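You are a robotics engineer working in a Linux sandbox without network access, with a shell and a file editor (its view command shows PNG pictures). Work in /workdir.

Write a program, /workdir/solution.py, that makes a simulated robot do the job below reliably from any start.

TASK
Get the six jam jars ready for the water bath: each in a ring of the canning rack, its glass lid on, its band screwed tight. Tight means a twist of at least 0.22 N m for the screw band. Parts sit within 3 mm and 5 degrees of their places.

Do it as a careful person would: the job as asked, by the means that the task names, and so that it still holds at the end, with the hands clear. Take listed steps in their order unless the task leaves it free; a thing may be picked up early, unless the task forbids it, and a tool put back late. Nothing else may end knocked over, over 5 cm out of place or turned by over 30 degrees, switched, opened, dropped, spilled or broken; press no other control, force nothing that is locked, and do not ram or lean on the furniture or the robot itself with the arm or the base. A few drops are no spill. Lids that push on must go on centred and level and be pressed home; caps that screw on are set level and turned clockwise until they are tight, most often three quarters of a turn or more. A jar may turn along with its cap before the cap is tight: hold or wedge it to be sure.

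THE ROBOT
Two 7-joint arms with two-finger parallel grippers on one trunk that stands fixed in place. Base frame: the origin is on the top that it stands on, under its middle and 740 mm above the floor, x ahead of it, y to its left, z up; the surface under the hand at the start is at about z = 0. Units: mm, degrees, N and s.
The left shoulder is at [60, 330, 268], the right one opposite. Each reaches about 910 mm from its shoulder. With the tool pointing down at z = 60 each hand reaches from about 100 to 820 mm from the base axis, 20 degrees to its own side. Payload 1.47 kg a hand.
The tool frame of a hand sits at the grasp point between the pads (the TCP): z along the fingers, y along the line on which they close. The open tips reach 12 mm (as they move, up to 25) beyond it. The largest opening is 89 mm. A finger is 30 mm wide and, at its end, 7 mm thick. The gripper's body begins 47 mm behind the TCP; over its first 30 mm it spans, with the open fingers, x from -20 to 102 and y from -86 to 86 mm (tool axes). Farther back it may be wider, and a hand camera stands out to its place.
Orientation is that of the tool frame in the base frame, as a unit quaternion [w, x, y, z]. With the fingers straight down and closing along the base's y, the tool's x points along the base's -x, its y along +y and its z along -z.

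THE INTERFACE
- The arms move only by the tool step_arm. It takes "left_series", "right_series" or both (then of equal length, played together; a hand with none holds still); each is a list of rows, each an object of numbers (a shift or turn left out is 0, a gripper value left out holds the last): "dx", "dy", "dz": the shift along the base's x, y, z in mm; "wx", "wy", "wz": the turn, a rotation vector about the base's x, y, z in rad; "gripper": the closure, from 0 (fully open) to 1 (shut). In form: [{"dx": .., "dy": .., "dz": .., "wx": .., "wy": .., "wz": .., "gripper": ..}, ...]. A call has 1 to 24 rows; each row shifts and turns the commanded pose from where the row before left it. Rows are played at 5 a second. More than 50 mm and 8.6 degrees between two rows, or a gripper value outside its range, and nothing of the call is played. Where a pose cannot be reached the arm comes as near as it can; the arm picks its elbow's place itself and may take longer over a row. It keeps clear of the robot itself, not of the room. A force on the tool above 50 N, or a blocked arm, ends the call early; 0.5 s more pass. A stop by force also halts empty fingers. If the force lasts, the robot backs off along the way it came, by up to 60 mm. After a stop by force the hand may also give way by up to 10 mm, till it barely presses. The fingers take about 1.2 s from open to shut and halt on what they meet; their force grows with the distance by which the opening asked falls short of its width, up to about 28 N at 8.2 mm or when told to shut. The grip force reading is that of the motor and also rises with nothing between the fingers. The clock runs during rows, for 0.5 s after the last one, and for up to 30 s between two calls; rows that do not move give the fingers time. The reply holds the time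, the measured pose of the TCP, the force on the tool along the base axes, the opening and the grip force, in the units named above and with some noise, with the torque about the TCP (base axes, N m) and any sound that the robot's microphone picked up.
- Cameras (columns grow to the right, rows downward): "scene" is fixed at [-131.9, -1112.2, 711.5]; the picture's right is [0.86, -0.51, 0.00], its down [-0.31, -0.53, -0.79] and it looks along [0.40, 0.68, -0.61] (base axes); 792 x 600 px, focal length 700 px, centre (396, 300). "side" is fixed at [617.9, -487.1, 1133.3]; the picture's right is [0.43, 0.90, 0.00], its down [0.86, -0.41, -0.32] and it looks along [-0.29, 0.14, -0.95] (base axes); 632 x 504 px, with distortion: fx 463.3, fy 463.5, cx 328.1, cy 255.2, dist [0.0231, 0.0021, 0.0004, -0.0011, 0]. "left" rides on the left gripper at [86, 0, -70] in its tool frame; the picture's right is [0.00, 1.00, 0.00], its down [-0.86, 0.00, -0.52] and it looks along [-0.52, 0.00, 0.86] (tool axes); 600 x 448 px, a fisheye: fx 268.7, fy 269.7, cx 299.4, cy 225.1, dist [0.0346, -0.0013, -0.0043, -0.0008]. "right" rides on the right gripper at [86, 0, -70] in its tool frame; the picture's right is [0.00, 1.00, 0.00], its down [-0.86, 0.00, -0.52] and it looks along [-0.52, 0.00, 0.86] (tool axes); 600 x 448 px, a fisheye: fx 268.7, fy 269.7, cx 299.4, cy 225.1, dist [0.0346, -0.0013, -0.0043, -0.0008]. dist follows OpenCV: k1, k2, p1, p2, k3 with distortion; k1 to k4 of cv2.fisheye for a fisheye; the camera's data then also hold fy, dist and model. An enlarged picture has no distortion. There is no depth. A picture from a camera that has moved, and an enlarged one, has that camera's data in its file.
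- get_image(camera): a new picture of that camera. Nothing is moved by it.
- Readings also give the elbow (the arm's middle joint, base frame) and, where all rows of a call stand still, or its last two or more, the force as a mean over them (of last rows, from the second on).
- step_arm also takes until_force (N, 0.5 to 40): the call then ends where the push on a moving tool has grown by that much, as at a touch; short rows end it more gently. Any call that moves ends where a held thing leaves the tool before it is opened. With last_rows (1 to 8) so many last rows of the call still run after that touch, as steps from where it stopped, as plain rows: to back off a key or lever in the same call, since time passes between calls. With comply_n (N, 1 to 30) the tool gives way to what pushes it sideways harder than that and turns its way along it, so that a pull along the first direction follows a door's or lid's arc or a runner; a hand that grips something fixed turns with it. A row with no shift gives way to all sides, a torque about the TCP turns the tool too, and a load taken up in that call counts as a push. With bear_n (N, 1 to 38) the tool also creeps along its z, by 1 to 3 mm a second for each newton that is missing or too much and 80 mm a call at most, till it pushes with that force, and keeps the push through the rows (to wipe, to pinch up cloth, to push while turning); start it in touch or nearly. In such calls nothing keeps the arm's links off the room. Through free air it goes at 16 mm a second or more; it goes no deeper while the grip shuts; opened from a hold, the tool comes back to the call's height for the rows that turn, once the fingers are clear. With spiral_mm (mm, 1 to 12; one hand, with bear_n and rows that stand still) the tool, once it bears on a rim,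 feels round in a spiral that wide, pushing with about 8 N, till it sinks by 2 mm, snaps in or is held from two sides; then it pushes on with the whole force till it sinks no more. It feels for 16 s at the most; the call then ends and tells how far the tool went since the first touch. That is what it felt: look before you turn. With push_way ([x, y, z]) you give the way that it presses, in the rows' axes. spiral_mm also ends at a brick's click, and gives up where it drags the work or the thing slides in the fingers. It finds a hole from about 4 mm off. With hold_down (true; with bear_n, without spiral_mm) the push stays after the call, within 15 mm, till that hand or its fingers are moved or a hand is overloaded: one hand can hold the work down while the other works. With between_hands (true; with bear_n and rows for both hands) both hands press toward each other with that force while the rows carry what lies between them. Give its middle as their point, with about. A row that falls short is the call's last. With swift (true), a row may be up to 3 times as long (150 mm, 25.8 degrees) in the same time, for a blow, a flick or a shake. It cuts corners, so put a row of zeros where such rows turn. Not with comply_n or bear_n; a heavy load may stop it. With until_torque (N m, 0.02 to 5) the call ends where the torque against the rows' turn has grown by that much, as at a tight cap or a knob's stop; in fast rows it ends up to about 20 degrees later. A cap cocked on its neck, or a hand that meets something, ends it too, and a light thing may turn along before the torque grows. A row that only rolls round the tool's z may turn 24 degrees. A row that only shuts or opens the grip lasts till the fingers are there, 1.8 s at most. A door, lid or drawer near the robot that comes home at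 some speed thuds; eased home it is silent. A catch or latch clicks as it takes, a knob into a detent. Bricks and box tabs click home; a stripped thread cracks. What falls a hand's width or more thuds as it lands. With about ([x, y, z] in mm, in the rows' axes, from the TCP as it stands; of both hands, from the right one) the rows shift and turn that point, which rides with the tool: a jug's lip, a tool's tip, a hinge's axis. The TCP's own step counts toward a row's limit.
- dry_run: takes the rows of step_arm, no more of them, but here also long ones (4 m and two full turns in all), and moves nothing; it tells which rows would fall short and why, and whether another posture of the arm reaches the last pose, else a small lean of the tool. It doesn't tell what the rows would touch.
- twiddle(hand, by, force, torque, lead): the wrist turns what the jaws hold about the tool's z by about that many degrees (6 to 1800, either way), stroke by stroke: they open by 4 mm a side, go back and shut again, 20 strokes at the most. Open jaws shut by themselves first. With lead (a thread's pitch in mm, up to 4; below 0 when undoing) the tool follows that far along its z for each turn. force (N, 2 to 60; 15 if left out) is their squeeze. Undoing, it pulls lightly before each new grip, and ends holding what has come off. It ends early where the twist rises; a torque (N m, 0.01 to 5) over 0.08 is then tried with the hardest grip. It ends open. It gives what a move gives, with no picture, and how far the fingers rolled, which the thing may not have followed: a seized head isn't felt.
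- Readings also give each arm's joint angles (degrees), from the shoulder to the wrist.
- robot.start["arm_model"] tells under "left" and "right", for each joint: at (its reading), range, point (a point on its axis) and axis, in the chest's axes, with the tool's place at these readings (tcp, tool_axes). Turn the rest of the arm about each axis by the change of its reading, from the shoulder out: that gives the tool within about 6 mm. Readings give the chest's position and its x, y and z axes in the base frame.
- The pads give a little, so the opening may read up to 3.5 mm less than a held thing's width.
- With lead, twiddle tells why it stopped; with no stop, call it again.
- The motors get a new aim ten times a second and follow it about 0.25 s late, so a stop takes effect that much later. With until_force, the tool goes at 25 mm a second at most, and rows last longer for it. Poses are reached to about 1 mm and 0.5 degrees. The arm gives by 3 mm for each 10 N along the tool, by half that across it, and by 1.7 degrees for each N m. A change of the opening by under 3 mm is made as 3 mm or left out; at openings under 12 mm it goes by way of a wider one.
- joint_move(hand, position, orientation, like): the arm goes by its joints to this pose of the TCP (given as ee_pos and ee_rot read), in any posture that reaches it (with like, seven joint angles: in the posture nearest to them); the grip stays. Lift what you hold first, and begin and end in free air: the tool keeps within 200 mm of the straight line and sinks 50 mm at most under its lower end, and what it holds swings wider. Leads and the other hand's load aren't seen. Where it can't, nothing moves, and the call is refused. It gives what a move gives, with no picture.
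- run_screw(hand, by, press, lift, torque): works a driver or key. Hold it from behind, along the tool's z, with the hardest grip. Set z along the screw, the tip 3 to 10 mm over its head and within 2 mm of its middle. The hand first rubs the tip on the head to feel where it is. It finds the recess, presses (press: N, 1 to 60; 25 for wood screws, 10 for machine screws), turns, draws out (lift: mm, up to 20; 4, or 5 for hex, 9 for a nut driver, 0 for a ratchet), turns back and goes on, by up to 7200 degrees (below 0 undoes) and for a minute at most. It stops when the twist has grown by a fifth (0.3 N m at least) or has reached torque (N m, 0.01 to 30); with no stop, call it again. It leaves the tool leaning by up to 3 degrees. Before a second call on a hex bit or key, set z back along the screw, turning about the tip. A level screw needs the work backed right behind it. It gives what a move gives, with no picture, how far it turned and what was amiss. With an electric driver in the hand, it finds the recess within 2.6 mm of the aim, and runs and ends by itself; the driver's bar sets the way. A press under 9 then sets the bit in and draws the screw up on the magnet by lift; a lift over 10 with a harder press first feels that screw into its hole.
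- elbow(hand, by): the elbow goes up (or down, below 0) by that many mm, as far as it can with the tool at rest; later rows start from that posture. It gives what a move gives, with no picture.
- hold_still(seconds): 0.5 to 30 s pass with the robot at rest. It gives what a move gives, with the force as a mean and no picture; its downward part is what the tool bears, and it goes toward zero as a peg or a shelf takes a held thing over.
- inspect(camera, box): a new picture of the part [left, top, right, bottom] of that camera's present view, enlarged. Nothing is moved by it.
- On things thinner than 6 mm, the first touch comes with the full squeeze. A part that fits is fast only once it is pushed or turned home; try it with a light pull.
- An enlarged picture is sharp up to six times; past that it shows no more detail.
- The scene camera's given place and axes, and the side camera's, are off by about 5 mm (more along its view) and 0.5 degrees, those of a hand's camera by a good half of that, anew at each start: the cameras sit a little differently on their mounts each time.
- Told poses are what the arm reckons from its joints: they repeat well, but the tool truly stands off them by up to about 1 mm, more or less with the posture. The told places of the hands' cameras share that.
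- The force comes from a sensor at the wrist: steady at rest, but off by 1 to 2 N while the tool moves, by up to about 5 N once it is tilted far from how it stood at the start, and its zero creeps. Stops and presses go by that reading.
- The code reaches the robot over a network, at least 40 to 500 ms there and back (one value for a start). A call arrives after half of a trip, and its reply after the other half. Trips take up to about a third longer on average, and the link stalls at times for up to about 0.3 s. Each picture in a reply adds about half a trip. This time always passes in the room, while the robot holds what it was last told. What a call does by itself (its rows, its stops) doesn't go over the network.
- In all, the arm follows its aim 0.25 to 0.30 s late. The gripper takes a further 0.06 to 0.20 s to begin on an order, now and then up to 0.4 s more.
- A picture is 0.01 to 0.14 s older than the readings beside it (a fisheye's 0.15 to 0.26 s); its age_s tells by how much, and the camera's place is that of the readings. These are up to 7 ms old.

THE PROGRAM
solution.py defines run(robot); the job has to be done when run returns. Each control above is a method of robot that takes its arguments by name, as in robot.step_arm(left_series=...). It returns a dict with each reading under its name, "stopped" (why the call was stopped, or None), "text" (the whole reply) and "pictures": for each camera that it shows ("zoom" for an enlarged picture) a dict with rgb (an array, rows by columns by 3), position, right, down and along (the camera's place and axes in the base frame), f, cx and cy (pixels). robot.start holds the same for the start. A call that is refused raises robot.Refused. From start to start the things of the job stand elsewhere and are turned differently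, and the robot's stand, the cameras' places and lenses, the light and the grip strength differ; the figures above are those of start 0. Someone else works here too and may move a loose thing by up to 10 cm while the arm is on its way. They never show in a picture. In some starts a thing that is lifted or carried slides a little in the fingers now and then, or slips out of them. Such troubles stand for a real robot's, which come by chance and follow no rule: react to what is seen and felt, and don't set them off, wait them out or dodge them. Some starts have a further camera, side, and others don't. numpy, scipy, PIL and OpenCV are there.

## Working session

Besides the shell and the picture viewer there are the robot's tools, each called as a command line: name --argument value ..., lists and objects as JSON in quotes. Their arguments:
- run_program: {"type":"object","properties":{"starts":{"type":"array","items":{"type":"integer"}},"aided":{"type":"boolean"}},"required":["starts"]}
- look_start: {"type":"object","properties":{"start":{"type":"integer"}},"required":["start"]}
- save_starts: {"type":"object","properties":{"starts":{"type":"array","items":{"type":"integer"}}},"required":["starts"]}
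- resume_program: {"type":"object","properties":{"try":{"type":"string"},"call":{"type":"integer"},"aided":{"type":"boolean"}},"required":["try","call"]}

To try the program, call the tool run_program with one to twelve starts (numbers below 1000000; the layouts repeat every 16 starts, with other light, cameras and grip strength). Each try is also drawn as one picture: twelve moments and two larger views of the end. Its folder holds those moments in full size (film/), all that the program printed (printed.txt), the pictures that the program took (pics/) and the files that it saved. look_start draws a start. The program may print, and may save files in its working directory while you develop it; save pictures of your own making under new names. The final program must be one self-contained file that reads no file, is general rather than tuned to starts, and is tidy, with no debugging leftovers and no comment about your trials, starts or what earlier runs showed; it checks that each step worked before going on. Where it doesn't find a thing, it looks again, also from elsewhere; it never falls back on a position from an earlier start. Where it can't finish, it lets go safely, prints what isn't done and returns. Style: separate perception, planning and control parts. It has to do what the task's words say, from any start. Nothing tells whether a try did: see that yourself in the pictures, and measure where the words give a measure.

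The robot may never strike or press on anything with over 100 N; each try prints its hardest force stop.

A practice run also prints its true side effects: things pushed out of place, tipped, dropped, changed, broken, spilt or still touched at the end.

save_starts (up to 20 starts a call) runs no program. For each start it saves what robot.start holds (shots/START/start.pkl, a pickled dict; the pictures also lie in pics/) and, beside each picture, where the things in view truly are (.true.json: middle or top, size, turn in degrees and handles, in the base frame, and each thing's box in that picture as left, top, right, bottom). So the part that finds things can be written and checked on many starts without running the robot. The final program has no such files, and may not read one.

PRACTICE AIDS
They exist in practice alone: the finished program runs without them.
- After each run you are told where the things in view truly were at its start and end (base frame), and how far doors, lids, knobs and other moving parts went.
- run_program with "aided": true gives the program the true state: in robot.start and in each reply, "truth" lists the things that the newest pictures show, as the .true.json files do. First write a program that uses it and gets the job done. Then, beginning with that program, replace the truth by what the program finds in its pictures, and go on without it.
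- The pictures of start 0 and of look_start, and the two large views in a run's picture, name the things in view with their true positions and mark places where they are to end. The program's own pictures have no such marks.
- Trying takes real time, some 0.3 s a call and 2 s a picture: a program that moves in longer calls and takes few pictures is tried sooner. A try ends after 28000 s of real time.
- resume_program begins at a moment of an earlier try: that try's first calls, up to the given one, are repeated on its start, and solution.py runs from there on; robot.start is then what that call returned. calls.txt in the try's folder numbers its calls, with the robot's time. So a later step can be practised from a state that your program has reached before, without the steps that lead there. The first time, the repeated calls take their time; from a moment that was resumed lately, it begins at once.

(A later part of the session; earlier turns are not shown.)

```bash
cd /workdir && wc -l dev/src/* && cat dev/src/a_head.py dev/src/b_view.py
```

```text
  199 dev/src/a_head.py
  233 dev/src/b_view.py
  104 dev/src/c_parts.py
   65 dev/src/d_bench.py
  131 dev/src/e_plan.py
  131 dev/src/f_arm.py
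  438 dev/src/g_job.py
   39 dev/src/z_dev.py
 1340 total
"""Get six jam jars ready for the water bath.

The jars go into the rings of the rack, then the lids go on, then the bands are
run down their threads. A jar spins in its ring long before its band is tight,
so at last one hand lifts each jar by its band, the other holds the glass, and
the band is twisted tight before the jar goes back into its ring.

Units: mm, degrees, N and N m, in the robot's base frame.
"""
import copy
import itertools
from dataclasses import dataclass, field, replace
from functools import cached_property

import cv2
import numpy as np
from scipy import ndimage
from scipy.spatial.transform import Rotation

# ---------------------------------------------------------------------------
# The things and their measures
# ---------------------------------------------------------------------------


ALL, NEAR, FAR = 0, 1, -1   # the side of a circle on which it shows as an edge


@dataclass(frozen=True)
class Kind:
    """A kind of round part. Heights count from its foot."""
    name: str
    radius: float
    height: float
    hue: tuple          # weights of red, green and blue that make its top stand out
    edges: tuple        # (radius, height, side) of its top's edges; a hole's radius is negative
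    tip_z: float        # height of the fingertips when it is gripped from above
    entry_z: float      # height of its foot over the table where it enters its place
    seat_z: float       # and once it rests there

    @property
    def width(self):
        return 2 * self.radius


JAR = Kind("jar", 29.0, 80.0, (1.05, -0.95, 0.05), ((22.6, 69.5, ALL),),
           tip_z=42.0, entry_z=43.0, seat_z=8.0)
LID = Kind("lid", 26.0, 13.0, (-0.9, 0.6, 0.6), ((25.85, 13.0, FAR), (25.85, 9.4, NEAR)),
           tip_z=7.5, entry_z=88.0, seat_z=82.0)
BAND = Kind("band", 29.5, 22.0, (0.75, 0.1, -0.45), ((28.3, 21.7, ALL), (-19.6, 21.7, ALL)),
            tip_z=4.5, entry_z=95.0, seat_z=82.0)
CLOSED_JAR = Kind("closed jar", 29.5, 90.0, BAND.hue, ((28.3, 89.7, ALL), (-19.6, 89.7, ALL)),
                  tip_z=68.0, entry_z=43.0, seat_z=8.0)
KINDS = (JAR, LID, BAND)

RING_COUNT = 6
RING_CIRCLE = 80.0      # from the rack's middle to the middle of a ring
RING_RADIUS = 31.9
HUB_RADIUS = 46.4
HOOP_RADIUS = 113.3
WIRE_Z = 41.2           # height of the rings, the hub and the upper hoop
LOW_HOOP_Z = 7.8
HANDLE_Z = 69.0         # the handles stand on the hoop, between two rings

UP = np.array([0.0, 0.0, 1.0])


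@dataclass(eq=False)
class Part:
    """A part as it was seen: the middle of its foot and its axis."""
    kind: Kind
    foot: np.ndarray
    axis: np.ndarray = field(default_factory=UP.copy)
    score: float = 0.0

    @property
    def xy(self):
        return self.foot[:2]

    @property
    def tilt(self):
        return angle_between(self.axis, UP)


@dataclass
class Pose:
    """A pose of the tool: the TCP and the tool's axes as columns."""
    position: np.ndarray
    axes: np.ndarray

    @property
    def heading(self):
        """The bearing of the camera's side of the hand."""
        return float(bearing(self.axes[:, 1])) + 90.0

    def shifted(self, shift):
        return Pose(self.position + shift, self.axes)

    def at_z(self, z):
        return Pose(at_height(self.position, z), self.axes)

    def local(self, part):
        """A part of the room, told in the tool's frame."""
        return Part(part.kind, (part.foot - self.position) @ self.axes, part.axis @ self.axes)

    def world(self, part):
        """A part told in the tool's frame, as it stands in the room."""
        return Part(part.kind, self.position + self.axes @ part.foot, self.axes @ part.axis)


@dataclass
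class Rack:
    xy: np.ndarray
    yaw: float

    def ring(self, index):
        return self.xy + RING_CIRCLE * direction(self.yaw + 60.0 * index)[:2]


# ---------------------------------------------------------------------------
# Geometry
# ---------------------------------------------------------------------------


def norm(v):
    return np.linalg.norm(v, axis=-1)


def unit(v):
    return v / (norm(v)[..., None] + 1e-12)


def wrap(angle, period=360.0):
    return (angle + period / 2) % period - period / 2


def direction(angle):
    a = np.radians(angle)
    return np.stack([np.cos(a), np.sin(a), np.zeros_like(a)], -1)


def bearing(v):
    return np.degrees(np.arctan2(v[..., 1], v[..., 0]))


def angle_between(a, b):
    return float(np.degrees(np.arctan2(norm(np.cross(a, b)), a @ b)))


def at_height(xy, z):
    return np.array([xy[0], xy[1], z], float)


def turn(axis, angle):
    """Rotation matrices about an axis, for one angle or an array of them."""
    return Rotation.from_rotvec(np.multiply.outer(np.radians(angle), axis)).as_matrix()


def tool_axes(heading, lean=0.0):
    """The hand pointing down, then leaning towards its camera's side."""
    return turn(UP, heading) @ turn(np.array([0.0, 1.0, 0.0]), lean) @ np.diag([1.0, -1.0, -1.0])


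def rotation_between(old, new):
    """The rotation vector (rad) that takes one orientation to another."""
    return Rotation.from_matrix(new @ old.T).as_rotvec()


def circle(centre, radius, axis=UP, count=48):
    """Points and tangents of circles; centres and axes may be arrays."""
    centre, axis = np.broadcast_arrays(centre, axis)
    u = unit(np.cross(axis, np.where(np.abs(axis[..., 2:]) > 0.7, [1.0, 0.0, 0.0], UP)))
    u, v = u[..., None, :], np.cross(axis, u)[..., None, :]
    a = np.linspace(0, 2 * np.pi, count, endpoint=False)[:, None]
    return (centre[..., None, :] + radius * (np.cos(a) * u + np.sin(a) * v),
            np.cos(a) * v - np.sin(a) * u)


def joined(curves):
    points, tangents = zip(*curves)
    return np.concatenate(points, -2), np.concatenate(tangents, -2)


def rack_outline(rack):
    rings = [circle(at_height(rack.ring(i), WIRE_Z), RING_RADIUS) for i in range(RING_COUNT)]
    return joined(rings + [circle(at_height(rack.xy, WIRE_Z), HUB_RADIUS, count=72),
                           circle(at_height(rack.xy, WIRE_Z), HOOP_RADIUS, count=144),
                           circle(at_height(rack.xy, LOW_HOOP_Z), HOOP_RADIUS, count=72)])


def grid(low, high, step):
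    """The (x, y) of a regular grid, as an array of rows by columns by 2."""
    axes = [np.arange(a, b + step / 2, step) for a, b in zip(low, high)]
    return np.stack(np.meshgrid(*axes, indexing="ij"), -1)


def lifted(xy, z):
    return np.concatenate([xy, np.full(xy.shape[:-1] + (1,), float(z))], -1)


# ---------------------------------------------------------------------------
# Perception
# ---------------------------------------------------------------------------

CAMERA_PLACE = np.array([86.0, 0.0, -70.0])     # in the tool's frame


def sample(image, uv):
    """Bilinear samples of an image at pixel places of any shape."""
    flat = uv.reshape(-1, 2).astype(np.float32)
    padded = np.resize(flat, (-(-len(flat) // 1024), 1024, 2))
    values = cv2.remap(image, padded, None, cv2.INTER_LINEAR)
    values = values.reshape(-1, *image.shape[2:])[:len(flat)]
    return values.reshape(uv.shape[:-1] + image.shape[2:])


def edge_field(image, blur, floor):
    """Edge direction as a doubled-angle vector whose length saturates at one."""
    smooth = cv2.GaussianBlur(image, (0, 0), blur)
    du = cv2.Scharr(smooth, -1, 1, 0, scale=1 / 32)
    dv = cv2.Scharr(smooth, -1, 0, 1, scale=1 / 32)
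    uu, vv, uv = (du * du).sum(-1), (dv * dv).sum(-1), (du * dv).sum(-1)
    return np.dstack([uu - vv, 2 * uv]) / (uu + vv + floor ** 2)[..., None]


class View:
    """A picture from a hand's fisheye camera.

    mount corrects the camera's told place: a shift (mm) and a rotation vector
    (degrees), both in tool axes.
    """

    def __init__(self, picture, hand, opening, mount, table_colour=None):
        self.rgb = picture["rgb"].astype(np.float32)
        self.hand, self.opening = hand, opening
        self.told_axes = np.array([picture[k] for k in ("right", "down", "along")], float).T
        self.focal = np.array([picture["f"], picture.get("fy", picture["f"])])
        self.centre = np.array([picture["cx"], picture["cy"]])
        self.lens = np.r_[np.asarray(picture["dist"], float)[3::-1], 1.0]
        self._slopes = {}
        self.remount(mount)
        self.table_colour = self._commonest_green() if table_colour is None else table_colour

    def remount(self, mount):
        self.origin = self.hand.position + self.hand.axes @ (CAMERA_PLACE + mount[:3])
        self.axes = turn(self.hand.axes @ mount[3:], 1.0) @ self.told_axes

    def project(self, points):
        local = (points - self.origin) @ self.axes
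        off_axis = norm(local[..., :2]) + 1e-9
        theta = np.minimum(np.arctan2(off_axis, local[..., 2]), 1.45)
        radius = theta * np.polyval(self.lens, theta ** 2)
        return local[..., :2] * (radius / off_axis)[..., None] * self.focal + self.centre

    def project_curve(self, points, tangents):
        """Pixel places of curve points and the curve's normals in the picture."""
        uv = self.project(points)
        along = unit(self.project(points + 0.2 * tangents) - uv)
        return uv, np.stack([along[..., 1], -along[..., 0]], -1)

    def silhouette(self, points, grow=0):
        """Mask of the convex outline of some points."""
        mask = np.zeros(self.rgb.shape[:2], np.uint8)
        hull = cv2.convexHull(self.project(points.reshape(-1, 3)).round().astype(np.int32))
        cv2.fillConvexPoly(mask, hull, 1)
        return cv2.dilate(mask, np.ones((2 * grow + 1,) * 2, np.uint8)) > 0

    @cached_property
    def usable(self):
        """One where the picture shows the room, zero on the lens's rim and the hand."""
        rows, cols = np.indices(self.rgb.shape[:2])
        mask = np.hypot(cols - self.centre[0], rows - self.centre[1]) < 1.1 * self.focal[0]
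        mask[:2] = False
        half = self.opening / 2
        tip = finger_reach(self.opening)
        boxes = [((-22, 22), (-52, 52), (-60, -47))]
        for side in (-1, 1):
            boxes.append(((-15, 15), (side * half, side * (half + 10)), (tip - 38, tip)))
            boxes.append(((-14, 14), (side * (half - 5), side * (half + 40)), (-55, tip - 38)))
        for box in boxes:
            corners = np.array(list(itertools.product(*box)))
            mask &= ~self.silhouette(self.hand.position + corners @ self.hand.axes.T, grow=2)
        return mask.astype(np.float32)

    @cached_property
    def tone(self):
        """The picture with its highlights compressed, so that edges in shade count too."""
        return np.sqrt(self.rgb + 4.0)

    def slopes(self, hue):
        """The gradient of a hue, with a length that saturates at one."""
        if hue not in self._slopes:
            smooth = cv2.GaussianBlur(self.rgb @ np.float32(hue), (0, 0), 1.0)
            slope = np.dstack(np.gradient(smooth)[::-1])
            self._slopes[hue] = slope / np.hypot(norm(slope), 2.0)[..., None]
        return self._slopes[hue]

    @cached_property
    def wires(self):
        """How much brighter each pixel is than what lies beside it, from 0 to 1."""
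        grey = cv2.GaussianBlur(self.tone.min(-1), (0, 0), 0.7)
        ridge = np.maximum(grey - cv2.GaussianBlur(grey, (0, 0), 2.5), 0)
        return ridge / (ridge + 0.7) * self.usable

    def _commonest_green(self):
        """The colour of the table, in a view from high up."""
        spots = self.project(lifted(self.origin[:2] + grid((-250, -250), (250, 250), 8), 0))
        colours = sample(self.rgb, spots)[sample(self.usable, spots) > 0.9]
        greenness = colours[:, 1] / (colours[:, 0] + colours[:, 2] + 20)
        return np.median(colours[greenness > np.percentile(greenness, 40)], axis=0)

    def tint(self, rgb):
        """Log brightness, redness and blueness of colours, against the table's."""
        red, green, blue = np.moveaxis(np.log((rgb + 8) / (self.table_colour + 8)), -1, 0)
        return np.stack([green, red - green, blue - green], -1)

    def tint_at(self, points):
        return self.tint(sample(self.rgb, self.project(points)))

    def shows_table(self, points):
        """Whether the line of sight through each point plainly ends on the bare table."""
        tint = self.tint_at(points)
        return ((norm(tint[..., 1:]) < 0.15) & (np.abs(tint[..., 0] + 0.25) < 0.65)
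                & (sample(self.usable, self.project(points)) > 0.9))

    def slant(self, points):
        """The tangent of the angle from the vertical at which points are seen."""
        sight = self.origin - points
        return norm(sight[..., :2]) / np.maximum(sight[..., 2], 1.0)

    def outline(self, kind, foot, axis, count=48):
        """Points and tangents of the edges of a part (or of many), and which of them show."""
        curves, shown = [], []
        for radius, height, side in kind.edges:
            centre = foot + height * axis
            points, tangents = circle(centre, radius, axis, count)
            curves.append((points, tangents))
            shown.append(side * ((points - centre[..., None, :]) * (self.origin - points)).sum(-1) >= 0)
        return *joined(curves), np.concatenate(shown, -1)

    def support(self, kind, foot, axis, count=48):
        """How well the picture's edges run along those of a part (or of many), from 0 to 1."""
        points, tangents, shown = self.outline(kind, foot, axis, count)
        uv, inward = self.project_curve(points, tangents)
        match = np.maximum((sample(self.slopes(kind.hue), uv) * inward).sum(-1), 0) ** 3
        seen = sample(self.usable, uv) * shown
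        return (match * seen).sum(-1) / np.maximum(seen.sum(-1), 0.6 * shown.sum(-1))

    def trace(self, points, tangents, shown, reach, hue=None):
        """Finds the edge of a hue (or else a wire) beside each curve point, within reach pixels.

        Gives the pixel places, the normals and which of the points have one.
        """
        uv, normal = self.project_curve(points, tangents)
        steps = np.arange(-reach - 2, reach + 2.01, 0.125)
        profile = sample(self.rgb, uv[:, None] + normal[:, None] * steps[:, None])
        if hue:
            strength = 8 * ndimage.gaussian_filter1d(profile @ hue, 5, 1, order=1, mode="nearest")
        else:
            strength = -64 * ndimage.gaussian_filter1d(profile.mean(-1), 7, 1, order=2, mode="nearest")
        strength, steps = strength[:, 16:-16], steps[16:-16]
        best = strength.argmax(1)
        found = ((best > 0) & (best < len(steps) - 1) & (strength.max(1) > 3)
                 & (sample(self.usable, uv) > 0.9) & shown)
        return uv + normal * steps[best, None], normal, found

    def misfit(self, points, traced):
        """Pixel distances from curve points to what trace() found for them."""
        uv, normal, found = traced
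        return ((self.project(points) - uv) * normal).sum(-1)[found]


def finger_reach(opening):
    """How far the fingertips stand out beyond the TCP."""
    return float(np.interp(opening, [0, 30, 52, 60, 75, 89], [25, 24, 21.5, 20.2, 16.7, 12]))


def robust_fit(misfit, values, expected, spread):
    """Gauss-Newton on pixel misfits that discounts outliers, with a prior on the values."""
    prior = np.diag((0.5 / np.asarray(spread, float)) ** 2)
    for _ in range(4):
        error = misfit(values)
        slope = np.stack([(misfit(values + step) - error) / 0.01
                          for step in 0.01 * np.eye(len(values))], 1)
        weighted = slope.T / (1 + (error / 0.4) ** 2)
        values = values - np.linalg.solve(weighted @ slope + prior,
                                          weighted @ error + prior @ (values - expected))
    return values


def find_rack(view):
    """The best match of the rack's wires anywhere in a view, and its score."""
    step = 1.5
    places = view.origin[:2] + grid((-480, -480), (480, 480), step)
    wires = sample(view.wires, view.project(lifted(places, WIRE_Z)))
    radius = norm(grid((-126, -126), (126, 126), step))
    score = 1.0
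    for wanted in (HUB_RADIUS, HOOP_RADIUS):
        kernel = np.exp(-0.5 * ((radius - wanted) / 1.2) ** 2)
        score = score * cv2.filter2D(wires, -1, (kernel / kernel.sum()).astype(np.float32))
    xy = places[np.unravel_index(score.argmax(), score.shape)]
    racks = [Rack(xy, yaw) for yaw in np.arange(0.0, 60.0, 1.0)]
    scores = [sample(view.wires, view.project(rack_outline(r)[0])).mean() for r in racks]
    return racks[int(np.argmax(scores))], max(scores)


def fit_rack(views, rack, mount=None):
    """Refines the rack's pose on its wires and gives it with the share of wire that fits.

    With a mount, the camera's mount is refined too and given as a third value;
    that needs views from several turns of the hand.
    """
    values = np.r_[rack.xy, rack.yaw, [] if mount is None else mount]

    def outline(v):
        if mount is not None:
            for view in views:
                view.remount(v[3:])
        return rack_outline(Rack(v[:2], v[2]))

    def misfit(v):
        points = outline(v)[0]
        return np.concatenate([view.misfit(points, t) for view, t in zip(views, traced)])

    for reach in (5, 3, 2, 1.5):
        curve = outline(values)
        traced = [view.trace(*curve, True, reach, wire=True) for view in views]
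        values = robust_fit(misfit, values, np.r_[values[:3], np.zeros(len(values) - 3)],
                            [20, 20, 20, 3, 3, 3, 0.2, 0.2, 0.2][:len(values)])
    share = (np.abs(misfit(values)) < 0.5).sum() / (len(views) * len(curve[0]))
    return Rack(values[:2], values[2]), share, values[3:]
```

```bash
cd /workdir && cat dev/src/c_parts.py dev/src/d_bench.py dev/src/e_plan.py
```

```text
def ring_matches(view, kind):
    """Places on the table where the edges of a kind of part show."""
    height, step = kind.edges[0][1], 1.5
    span = np.clip(1.3 * (view.origin[2] - height), 30, 450) + 33
    places = view.origin[:2] + grid((-span, -span), (span, span), step)
    uv = view.project(lifted(places, height))
    edges = edge_field(sample(view.tone, uv), 0.8, 0.25) * sample(view.usable, uv)[..., None]
    offset = grid((-33, -33), (33, 33), step)
    weight = sum(np.exp(-0.5 * (norm(offset) - abs(radius)) ** 2) for radius, _, _ in kind.edges)
    doubled = 2 * np.arctan2(offset[..., 0], offset[..., 1])
    score = sum(cv2.filter2D(edges[..., i], -1, weight * wave(doubled) / weight.sum())
                for i, wave in enumerate((np.cos, np.sin)))
    peaks = places[(score > 0.35) & (score == ndimage.maximum_filter(score, 9))]
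    return peaks[view.slant(lifted(peaks, height)) < 1.3]


def has_colours(view, part):
    """Whether a part's top has the colours of its kind, allowing for glare."""
    radius, height, _ = part.kind.edges[0]
    rings = [view.tint_at(circle(part.foot + height * part.axis, r, part.axis, 24)[0])
             for r in (8, 15, radius - 4, radius + 4)]
    light, red, blue = np.concatenate(rings[:3]).T
    _, hole, rim, outside = (np.median(ring, axis=0) for ring in rings)
    if part.kind is JAR:
        return ((np.median(red) > 0.3 or np.median(light) > outside[0] + 0.5)
                and np.percentile(red, 10) > -0.06 and np.percentile(blue, 20) > 0.15)
    if part.kind is LID:
        return np.percentile(red, 10) < -0.06 and np.percentile(blue, 20) > 0.05
    golden = np.percentile(rings[2][:, 2], 20) < -0.1
    return hole[1] < 0.35 and (golden or rim[0] > hole[0] + 0.5)


def fit_part(view, part, rise=0.02, swing=0.02, roll=0.02):
    """Refines a part's pose on its edges.

    rise, swing and roll tell how unsure its height is, and its tilts about the tool's y and x.
    """
    kind, height = part.kind, part.kind.edges[0][1]

    def placed(v):
        axis = turn(view.hand.axes[:, :2] @ v[3:], 1.0) @ part.axis
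        return v[:3] - height * axis, axis

    def misfit(v):
        return view.misfit(view.outline(kind, *placed(v), 96)[0], traced)

    values = expected = np.r_[part.foot + height * part.axis, 0.0, 0.0]
    for reach in (3, 2, 1.5):
        traced = view.trace(*view.outline(kind, *placed(values), 96), reach, kind.hue)
        values = robust_fit(misfit, values, expected, [5, 5, rise, roll, swing])
    return Part(kind, *placed(values), score=float(view.support(kind, *placed(values))))


def find_parts(view):
    """The parts that stand upright on the table, the surest first."""
    found = []
    for kind in (*KINDS, CLOSED_JAR):
        radius, height, _ = kind.edges[0]
        for xy in ring_matches(view, kind):
            part = Part(kind, at_height(xy, 0))
            around = circle(at_height(xy, height), radius + 10)[0]
            if has_colours(view, part) and view.shows_table(around).mean() > 0.1:
                found.append(fit_part(view, part))
    parts = []
    for part in sorted(found, key=lambda p: -p.score):
        if (part.score > (0.6 if part.kind is JAR else 0.8)
                and all(norm(part.xy - other.xy) > 50 for other in parts)):
            parts.append(part)
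    return parts


def find_near(view, kind, foot, span=6.0, heights=(0.0,)):
    """The upright part of a kind whose foot is near the given one, or None."""
    shifts = grid((-span, -span), (span, span), 1.0).reshape(-1, 2)
    feet = np.concatenate([foot + lifted(shifts, z) for z in heights])
    best = feet[view.support(kind, feet, UP).argmax()]
    part = fit_part(view, Part(kind, best), 0.02 if len(heights) == 1 else 2.0)
    return part if part.score > (0.5 if kind is JAR else 0.65) and has_colours(view, part) else None


def find_held(view, held):
    """Where a held part is now, in the tool's frame.

    It can only have slid along the pads and turned about the closing line.
    """
    kind, height = held.kind, held.kind.edges[0][1]
    view = copy.copy(view)
    view.usable = np.ones_like(view.usable)     # the fingers hide nothing that is between them
    expected = view.hand.world(held)
    along_x, closing, along_z = view.hand.axes.T

    def search(span, step, swing):
        slides = grid((-span, -span), (span, span), step).reshape(-1, 2) @ [along_x, along_z]
        tops = expected.foot + height * expected.axis + slides
        axes = turn(closing, np.arange(-swing, swing + 1.0, 2.0)) @ expected.axis
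        scores = np.array([view.support(kind, tops - height * axis, axis, 32) for axis in axes])
        i, j = np.unravel_index(scores.argmax(), scores.shape)
        return fit_part(view, Part(kind, tops[j] - height * axes[i], axes[i]), 1.0, swing + 0.02)

    near, far = search(3, 0.5, 0), search(18, 1.2, 30)
    part = far if far.score > near.score + 0.1 else near
    return replace(view.hand.local(part), score=part.score)


class Bench:
    """What the views so far have shown of the table."""

    CELL = 20.0
    CELLS = grid((20, -1000), (800, 1000), CELL)
    # Upright cylinders (x, y, radius, top): the arms' columns and the post between them.
    ROBOT = np.array([[60, 330, 64, 20], [60, -330, 64, 20], [60, 330, 48, 330],
                      [60, -330, 48, 330], [0, 0, 46, 120], [50, 0, 28, 120]], float)

    def __init__(self):
        self.rack = None
        self.loose = []
        self.bare = np.zeros(self.CELLS.shape[:2], bool)

    def update(self, view):
        """Takes in a view and gives the loose parts that it shows."""
        cells = lifted(self.CELLS, 0)
        self.bare |= view.shows_table(cells) & (view.slant(cells) < 1.6)
        found = [part for part in find_parts(view) if norm(part.xy - self.rack.xy) > HOOP_RADIUS + 10]
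        self.loose = found + [old for old in self.loose if not self._is_gone(view, old)
                              and all(norm(old.xy - new.xy) > 45 for new in found)]
        return found

    @staticmethod
    def _is_gone(view, part):
        radius, height, _ = part.kind.edges[0]
        top = circle(part.foot + height * part.axis, radius - 4, part.axis)[0]
        return view.shows_table(top).mean() > 0.75 and view.slant(top).max() < 1.6

    def parts(self, kind):
        return [part for part in self.loose if part.kind is kind]

    def obstacles(self, levels, apart_from=None):
        """Upright cylinders (x, y, radius, top) around everything on the table.

        levels tells how high each ring is filled; apart_from is a place whose thing is left out.
        """
        things = [[*part.xy, part.kind.radius, part.kind.height] for part in self.loose]
        things += [[*self.rack.ring(i), 30.0, top] for i, top in enumerate(levels)]
        things = np.array(things)
        frame = [[*self.rack.xy, HOOP_RADIUS + 2, WIRE_Z + 2]]
        frame += [[*self.rack.xy + 121 * direction(self.rack.yaw + angle)[:2], 8.0, HANDLE_Z]
                  for angle in range(0, 360, 6) if abs(wrap(angle, 60)) > 12]
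        clutter = self._clutter(np.vstack([things, frame, self.ROBOT]))
        if apart_from is not None:
            things = things[norm(things[:, :2] - apart_from) > 20]
        return np.vstack([things, frame, self.ROBOT, clutter])

    def free_spots(self, obstacles):
        """Places on the bare table with room for a part and the fingers round it."""
        spots = self.CELLS[self.bare & (self.CELLS[..., 0] > 100)]
        gap = norm(spots[:, None] - obstacles[:, :2]) - obstacles[:, 2]
        return spots[gap.min(-1) > 65]

    def _clutter(self, known):
        """Cylinders over all else that hides the table, taken to rise away from the robot."""
        gap = norm(self.CELLS[:, :, None] - known[:, :2]) - known[:, 2]
        covered = ndimage.binary_opening(~self.bare & (gap.min(-1) > 15), np.ones((3, 3)))
        depth = np.zeros(covered.shape)
        for row in range(1, len(depth)):
            depth[row] = (depth[row - 1] + self.CELL) * covered[row - 1]
        top = np.minimum(80 + 1.6 * depth[covered], 280)
        return np.column_stack([self.CELLS[covered], np.full_like(top, 0.75 * self.CELL), top])


# ---------------------------------------------------------------------------
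# Planning
# ---------------------------------------------------------------------------

HAND_LENGTH = 246.8     # from the wrist to the TCP, along the tool
WRIST_OFFSET = 76.0     # and across it
WRIST_RANGE = (140.0, 630.0)
MAX_ROLL = 160.0        # of the camera's side, from straight away from the shoulder
CARRY_Z = 120.0         # height of a carried part's foot
FINGER_ROOM = 14.0      # how much wider than a part the hand opens to take it


def arm_plane(shoulder, pose):
    """Distance and bearing of the hand's root from the shoulder, and the hand's roll."""
    out = (pose.position - HAND_LENGTH * pose.axes[:, 2] - shoulder)[:2]
    return np.array([norm(out), bearing(out), wrap(pose.heading - bearing(out))])


def reach_margin(shoulder, pose):
    """By how many mm (or degrees) a downward pose is within an arm's reach."""
    _, azimuth, roll = arm_plane(shoulder, pose)
    along, outward = pose.axes[:, 2], direction(azimuth)
    wrist = (pose.position - HAND_LENGTH * along
             - WRIST_OFFSET * unit(outward - along * (outward @ along)) - shoulder)
    return min(norm(wrist) - WRIST_RANGE[0], WRIST_RANGE[1] - norm(wrist),
               wrist @ outward - 50, MAX_ROLL - abs(roll), 150 - abs(azimuth))


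def hand_points(opening, held=None):
    """Points on the underside of the hand and of what it holds, in the tool's frame."""
    half, tip = opening / 2, finger_reach(opening)
    groups = [((-15, 0, 15), (half, half + 7), (tip,)),
              ((0,), (half + 13,), (tip - 10,)),
              ((-14, 14), (half + 20,), (-18,)),
              ((-14, 14), (half + 33,), (-30,)),
              ((-14, 14), (half + 47,), (-45,)),
              ((-33, 0, 33), (0, 28, 55), (-47,)),
              ((55, 75, 95, 112), (0, 22), (-57,)),
              ((-58,), (0, 20), (-78,)),
              ((-45, 45), (0, 35), (-130, -190, -250))]
    points = np.array([point for group in groups for point in itertools.product(*group)], float)
    load = [circle(held.foot, held.kind.radius, held.axis, 12)[0]] if held else []
    return np.vstack([points, points * [1, -1, 1], *load])


def clearance(pose, points, obstacles, enough=25.0):
    """The least distance from the hand's points to the obstacles."""
    world = pose.position + points @ pose.axes.T
    near = obstacles[norm(obstacles[:, :2] - pose.position[:2]) < obstacles[:, 2] + 190]
    beside = norm(world[:, None, :2] - near[:, :2]) - near[:, 2]
    return float(np.maximum(beside, world[:, None, 2] - near[:, 3]).min(initial=enough))


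def planned_hold(kind, lean=0.0):
    """How a part sits in the tool's frame when it is taken with a leaning hand."""
    axis = UP @ tool_axes(0.0, lean)
    tips = np.array([lean / 5, 0.0, finger_reach(kind.width)])
    return Part(kind, tips - kind.tip_z * axis, axis)


def holding_pose(held, foot, heading):
    """The pose in which a held part stands upright on the given foot."""
    off = np.cross(held.axis, -UP)
    axes = tool_axes(heading) @ turn(unit(off), angle_between(held.axis, -UP))
    return Pose(foot - axes @ held.foot, axes)


def sighting_pose(pose, kind):
    """From here the camera sees a carried part and, past it, the place for it."""
    return pose.shifted((CARRY_Z + 5 - kind.seat_z) * UP - 50 * direction(pose.heading))


def ranked_poses(shoulder, present, held, foot, obstacles, placing=False):
    """(merit, pose) of the headings at which an arm can take or set down a part, best first."""
    points = hand_points(held.kind.width + (8 if placing else FINGER_ROOM))
    roll_now = arm_plane(shoulder, present)[2]
    ranked = []
    for roll in np.arange(-150.0, 151.0, 10.0):
        pose = holding_pose(held, foot, bearing(foot - shoulder) + roll)
        way = [pose, pose.shifted((CARRY_Z - foot[2]) * UP)] + [sighting_pose(pose, held.kind)] * placing
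        margin = min(25, *(reach_margin(shoulder, p) for p in way))
        if margin > 0 and (room := clearance(pose, points, obstacles, 14.0)) > 2:
            ranked.append((room + margin / 5 - abs(roll - roll_now) / 60, pose))
    return sorted(ranked, key=lambda item: -item[0])


def grasps(shoulder, present, part, obstacles):
    """(merit, pose) of the ways to take a part; the hand leans only where it must."""
    ranked = []
    for lean in (0, 10, -10, 18, -18, 25, 32):
        held = planned_hold(part.kind, lean)
        ranked += [(merit - abs(lean) / 3, pose)
                   for merit, pose in ranked_poses(shoulder, present, held, part.foot, obstacles)]
        if any(merit > 14 - abs(lean) / 3 for merit, _ in ranked):
            break
    return sorted(ranked, key=lambda item: -item[0])


def swing(shoulder, start, goal, z):
    """Poses at one height that lead round the shoulder from one pose to another."""
    first, last = arm_plane(shoulder, start), arm_plane(shoulder, goal)
    lean, end_lean = (turn(UP, -pose.heading) @ pose.axes for pose in (start, goal))
    change = last - first
    count = int(max(abs(change[0]) / 80, abs(change[1]) / 10, abs(change[2]) / 30)) + 1
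    poses = []
    for share in np.linspace(0, 1, min(count, 16) + 1):
        distance, azimuth, roll = first + share * change
        axes = (turn(UP, azimuth + roll)
                @ turn(rotation_between(lean, end_lean), np.degrees(share)) @ lean)
        position = shoulder + distance * direction(azimuth) + HAND_LENGTH * axes[:, 2]
        poses.append(Pose(position, axes).at_z(z))
    return poses


def route(shoulder, start, goal, points, obstacles):
    """Poses that lead up, over and down to a goal, as low as is clear; None if none do."""
    hang = max(-(points @ pose.axes[2]).min() for pose in (start, goal))
    lowest = max(CARRY_Z + hang, min(start.position[2], goal.position[2]))
    for z in np.arange(lowest, lowest + 200, 20):
        poses = swing(shoulder, start, goal, z)
        if all(clearance(pose, points, obstacles) > (10 if 0 < i < len(poses) - 1 else 0)
               for i, pose in enumerate(poses)):
            return poses + [goal]
    return None


def side_pose(side, position):
    """A level hand that points across the robot, with its camera below."""
    return Pose(position, tool_axes(90.0 * side, 90.0))
```

```bash
cd /workdir && cat dev/src/f_arm.py dev/src/z_dev.py dev/build.py dev/ld.py dev/ed.py
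```

```text
# ---------------------------------------------------------------------------
# Control
# ---------------------------------------------------------------------------

FULL_OPENING = 88.8
MAX_ROWS = 24


class Setback(Exception):
    """A step did not work out."""


def row(shift=(0, 0, 0), rotation=(0, 0, 0)):
    return dict(zip(("dx", "dy", "dz", "wx", "wy", "wz"), map(float, (*shift, *rotation))))


def rows_through(poses, step=45.0, degrees=8.4):
    """Rows that lead from the first pose through the others."""
    rows = []
    for old, new in itertools.pairwise(poses):
        shift, rotation = new.position - old.position, rotation_between(old.axes, new.axes)
        count = int(np.ceil(max(norm(shift) / step, np.degrees(norm(rotation)) / degrees, 1e-9)))
        rows += [row(shift / count, rotation / count) for _ in range(count)]
    return rows


class Link:
    """The robot with its newest readings."""

    def __init__(self, robot):
        self.robot, self.readings = robot, robot.start

    def call(self, control, **arguments):
        """Works a control that moves or waits, and tells why it stopped early, if it did."""
        try:
            self.readings = getattr(self.robot, control)(**arguments)
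        except self.robot.Refused as refusal:
            raise Setback(f"{control} was refused: {refusal}") from refusal
        return self.readings["stopped"]


class Arm:
    def __init__(self, link, hand):
        self.link, self.hand = link, hand
        self.side = 1 if hand == "left" else -1
        start = link.robot.start
        self.shoulder = np.add(start["chest position"], [60.0, 330.0 * self.side, 0.0])
        self.mount = np.zeros(6)
        self.table_colour = None
        self.held = None        # the part in the hand, in the tool's frame
        self.station = None     # name of the place where the arm waits

    def _reading(self, name):
        return np.array(self.link.readings[f"{self.hand}_{name}"], float)

    @property
    def pose(self):
        w, x, y, z = self._reading("ee_rot")
        return Pose(self._reading("ee_pos"), Rotation.from_quat([x, y, z, w]).as_matrix())

    @property
    def opening(self):
        return float(self._reading("width"))

    def settle(self):
        """Waits till the arm is at rest and gives the force and the moment on the tool."""
        self.link.call("hold_still", seconds=0.5)
        return self._reading("ft_force"), self._reading("moment")

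    def look(self):
        self.settle()
        picture = self.link.robot.get_image(camera=self.hand)["pictures"][self.hand]
        keep(self, picture)  #D
        return View(picture, self.pose, self.opening, self.mount, self.table_colour)

    def play(self, rows, **options):
        """Plays any number of rows and tells why they stopped early, if they did."""
        self.station = None
        for first in range(0, len(rows), MAX_ROWS):
            series = {f"{self.hand}_series": rows[first:first + MAX_ROWS]}
            if stopped := self.link.call("step_arm", **series, **options):
                note("   stop:", stopped[:75])  #D
                return stopped
        return None

    def can_follow(self, poses):
        rows = rows_through([self.pose, *poses], step=np.inf, degrees=np.inf)
        reply = self.link.robot.dry_run(**{f"{self.hand}_series": rows})
        if "fall short" in reply["text"]: note("   dry:", reply["text"][:200])  #D
        return "fall short" not in reply["text"]

    def move(self, *poses, step=45.0):
        stopped = self.play(rows_through([self.pose, *poses], step))
        if stopped or norm(self.pose.position - poses[-1].position) > 8:
            raise Setback(f"the {self.hand} hand did not get there: {stopped or 'out of reach'}")

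    def touch(self, pose, force, step):
        """Goes gently to a pose, or till it meets something, and gives the way left."""
        self.play(rows_through([self.pose, pose], step), until_force=force)
        return float(norm(self.pose.position - pose.position))

    def roll(self, angle, step=23.0, **options):
        """Turns the hand about its own axis; clockwise from behind is positive."""
        count = int(abs(angle) / step) + 1
        rotation = self.pose.axes[:, 2] * np.radians(angle / count)
        return self.play([row(rotation=rotation)] * count, **options)

    def set_opening(self, width):
        if abs(self.opening - width) > 2:
            self.play([{"gripper": float(np.clip(1 - width / FULL_OPENING, 0, 1))}])

    def grip(self, width):
        """Shuts the hand and tells whether it met a thing of that width."""
        self.set_opening(0.0)
        return self.grips(width)

    def grips(self, width):
        return self._reading("finger_force") > 5 and -4.0 < self.opening - width < 3.5

    def go_by_joints(self, pose, posture):
        x, y, z, w = Rotation.from_matrix(pose.axes).as_quat().tolist()
        if stopped := self.link.call("joint_move", hand=self.hand, position=pose.position.tolist(),
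                                     orientation=[w, x, y, z], like=list(posture)):
            raise Setback(f"the {self.hand} arm was stopped: {stopped}")

    def outward_pose(self, distance, azimuth, roll, z):
        """A downward pose; its angles count towards the arm's own side of the robot."""
        position = self.shoulder + distance * direction(self.side * azimuth)
        return Pose(at_height(position, z), tool_axes(self.side * (azimuth + roll)))




# ------------------------------- dev only ----------------------------------
import os, pickle, time, traceback
np.set_printoptions(precision=1, suppress=True, linewidth=200, sign=' ')
class _Counted:
    def __init__(s, robot, n=0): s._r, s.n, s.clock = robot, n, 0
    def __getattr__(s, k):
        v = getattr(s._r, k)
        if k in ('start', 'Refused'): return v
        def f(**kw):
            s.n += 1
            r = v(**kw); s.clock = r.get('clock', s.clock); s.truth = r.get('truth')
            return r
        return f
_LOG = []
def note(*a):
    _LOG.append(' '.join(map(str, ('[%d %.0fs]' % (_R.n, _R.clock), *a))))
    with open('log.txt', 'a') as f: f.write(_LOG[-1] + '\n')
def joints(arm): return arm._reading('joint angles').round().astype(int).tolist()
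def note_bench(job):
    for k in (*KINDS, CLOSED_JAR): note(k.name, len(job.bench.parts(k)), [p.xy.round().astype(int).tolist() for p in job.bench.parts(k)])
def _p(p): return p and (p.kind.name, p.foot, p.axis)
def _u(t): return t and Part({k.name: k for k in (*KINDS, CLOSED_JAR)}[t[0]], t[1], t[2])
def keep(arm, picture):
    pickle.dump(dict(cam={k: v for k, v in picture.items() if k != 'rgb'}, pose=(arm.pose.position, arm.pose.axes), opening=arm.opening, mount=arm.mount, held=_p(arm.held), hand=arm.hand, table=arm.table_colour, truth=_R.truth), open('v%03d.pkl' % _R.n, 'wb'))
def checkpoint(job):
    b = job.bench
    pickle.dump(dict(n=_R.n, stages=job.stages, rack=(b.rack.xy, b.rack.yaw), loose=[_p(p) for p in b.loose], bare=b.bare, arms=[(a.mount, _p(a.held), a.station, a.table_colour) for a in job.arms]), open('ck%d.pkl' % _R.n, 'wb'))
def run(robot):
    global _R
    _R = _Counted(robot); t = time.time()
    job = Job(_R)
    try:
        job.run()
    except Exception:
        traceback.print_exc(limit=-2)
    note('end', job.stages, 'real %.0f' % (time.time() - t))
    print(*[l[:130] for l in _LOG if 'SETBACK' in l or l is _LOG[-1]], sep='\n')
import glob,sys
final=len(sys.argv)>1
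s=''.join(open(f).read() for f in sorted(glob.glob('/workdir/dev/src/[a-%s]*.py'%('y' if final else 'z'))))
if final: s=''.join(l for l in s.splitlines(True) if not l.rstrip().endswith('#D'))
compile(s,'solution.py','exec'); open('/workdir/solution.py','w').write(s); print(s.count('\n'),'lines')
"""loads the solution parts + saved pictures for offline tests"""
import glob,json,sys,re,time
import numpy as np,cv2
for _f in sorted(glob.glob('/workdir/dev/src/[a-y]*.py')): exec(compile(open(_f).read(),_f,'exec'),globals())
np.set_printoptions(precision=2,suppress=True,linewidth=170)
_s,_c=0.5186,0.8550
_CT=np.array([[0,1,0],[-_c,0,-_s],[-_s,0,_c]]).T
def view(base,opening=88.8,mount=np.zeros(6)):
    d=json.load(open(base+'.json')); d['rgb']=cv2.imread(base+'.png')[...,::-1].copy()
    A=np.array([d['right'],d['down'],d['along']]).T; T=A@_CT.T
    return View(d,Pose(np.array(d['position'])-T@[87.2,0,-70.5],T),opening,mount)
def save(f,im): cv2.imwrite(f,np.ascontiguousarray(im[...,::-1]).astype(np.uint8) if im.ndim==3 else im)
import pickle,os
KN={k.name:k for k in (*KINDS,CLOSED_JAR)}
NM={'red jam jar':JAR,'glass lid':LID,'screw band':BAND}
def rview(run,n):
    D=f'/workdir/runs/{run}/'; d=pickle.load(open(D+'v%03d.pkl'%n,'rb')); c=dict(d['cam']); c['rgb']=cv2.imread(_pic(D,n))[...,::-1].copy()
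    v=View(c,Pose(*d['pose']),d['opening'],d['mount'],d.get('table')); v.held=d['held'] and Part(KN[d['held'][0]],*d['held'][1:]); v.truth=d['truth']; v.n=n; v.name=d['hand']; return v
def rviews(run): return [rview(run,int(os.path.basename(f)[1:-4])) for f in sorted(glob.glob(f'/workdir/runs/{run}/v*.pkl'),key=lambda f:int(os.path.basename(f)[1:-4]))]
def crop(v,P,half,size,pts=(),img=None,text=''):
    uv=v.project(P); k=size/(2*half); A=np.array([[k,0,size/2-k*uv[0]],[0,k,size/2-k*uv[1]]])
    t=np.ascontiguousarray(np.clip(cv2.warpAffine(v.rgb if img is None else img,A,(size,size),flags=cv2.INTER_CUBIC),0,255).astype(np.uint8))
    for p,c in zip(pts,[(0,255,255),(255,255,0),(255,0,255)]):
        for q in v.project(p.reshape(-1,3)): cv2.circle(t,tuple((A@np.r_[q,1]).round().astype(int).tolist()),0,c,-1)
    cv2.putText(t,text,(2,12),0,.4,(0,255,255)); return t
def sheet(tiles,cols,f='/workdir/dev/m.png'):
    tiles=list(tiles); tiles+=[tiles[0]*0]*(-len(tiles)%cols); save(f,np.vstack([np.hstack(tiles[i:i+cols]) for i in range(0,len(tiles),cols)]))
def _pic(D,n):
    ns=sorted(int(os.path.basename(f)[1:-4]) for f in glob.glob(D+'v*.pkl'))
    ps=sorted((f for f in glob.glob(D+'pics/*.png') if not os.path.basename(f).startswith('000')),key=lambda f:int(os.path.basename(f).split('_')[0]))
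    return ps[-len(ns):][ns.index(n)]
def sub(f,*pairs):
    s=open('/workdir/dev/src/'+f).read()
    for a,b in zip(pairs[::2],pairs[1::2]):
        assert s.count(a)==1,(f,a,s.count(a)); s=s.replace(a,b)
    open('/workdir/dev/src/'+f,'w').write(s)
def span(f,a,b,new):
    s=open('/workdir/dev/src/'+f).read(); i=s.index(a); j=s.index(b,i) if b else len(s); open('/workdir/dev/src/'+f,'w').write(s[:i]+new+s[j:])
```

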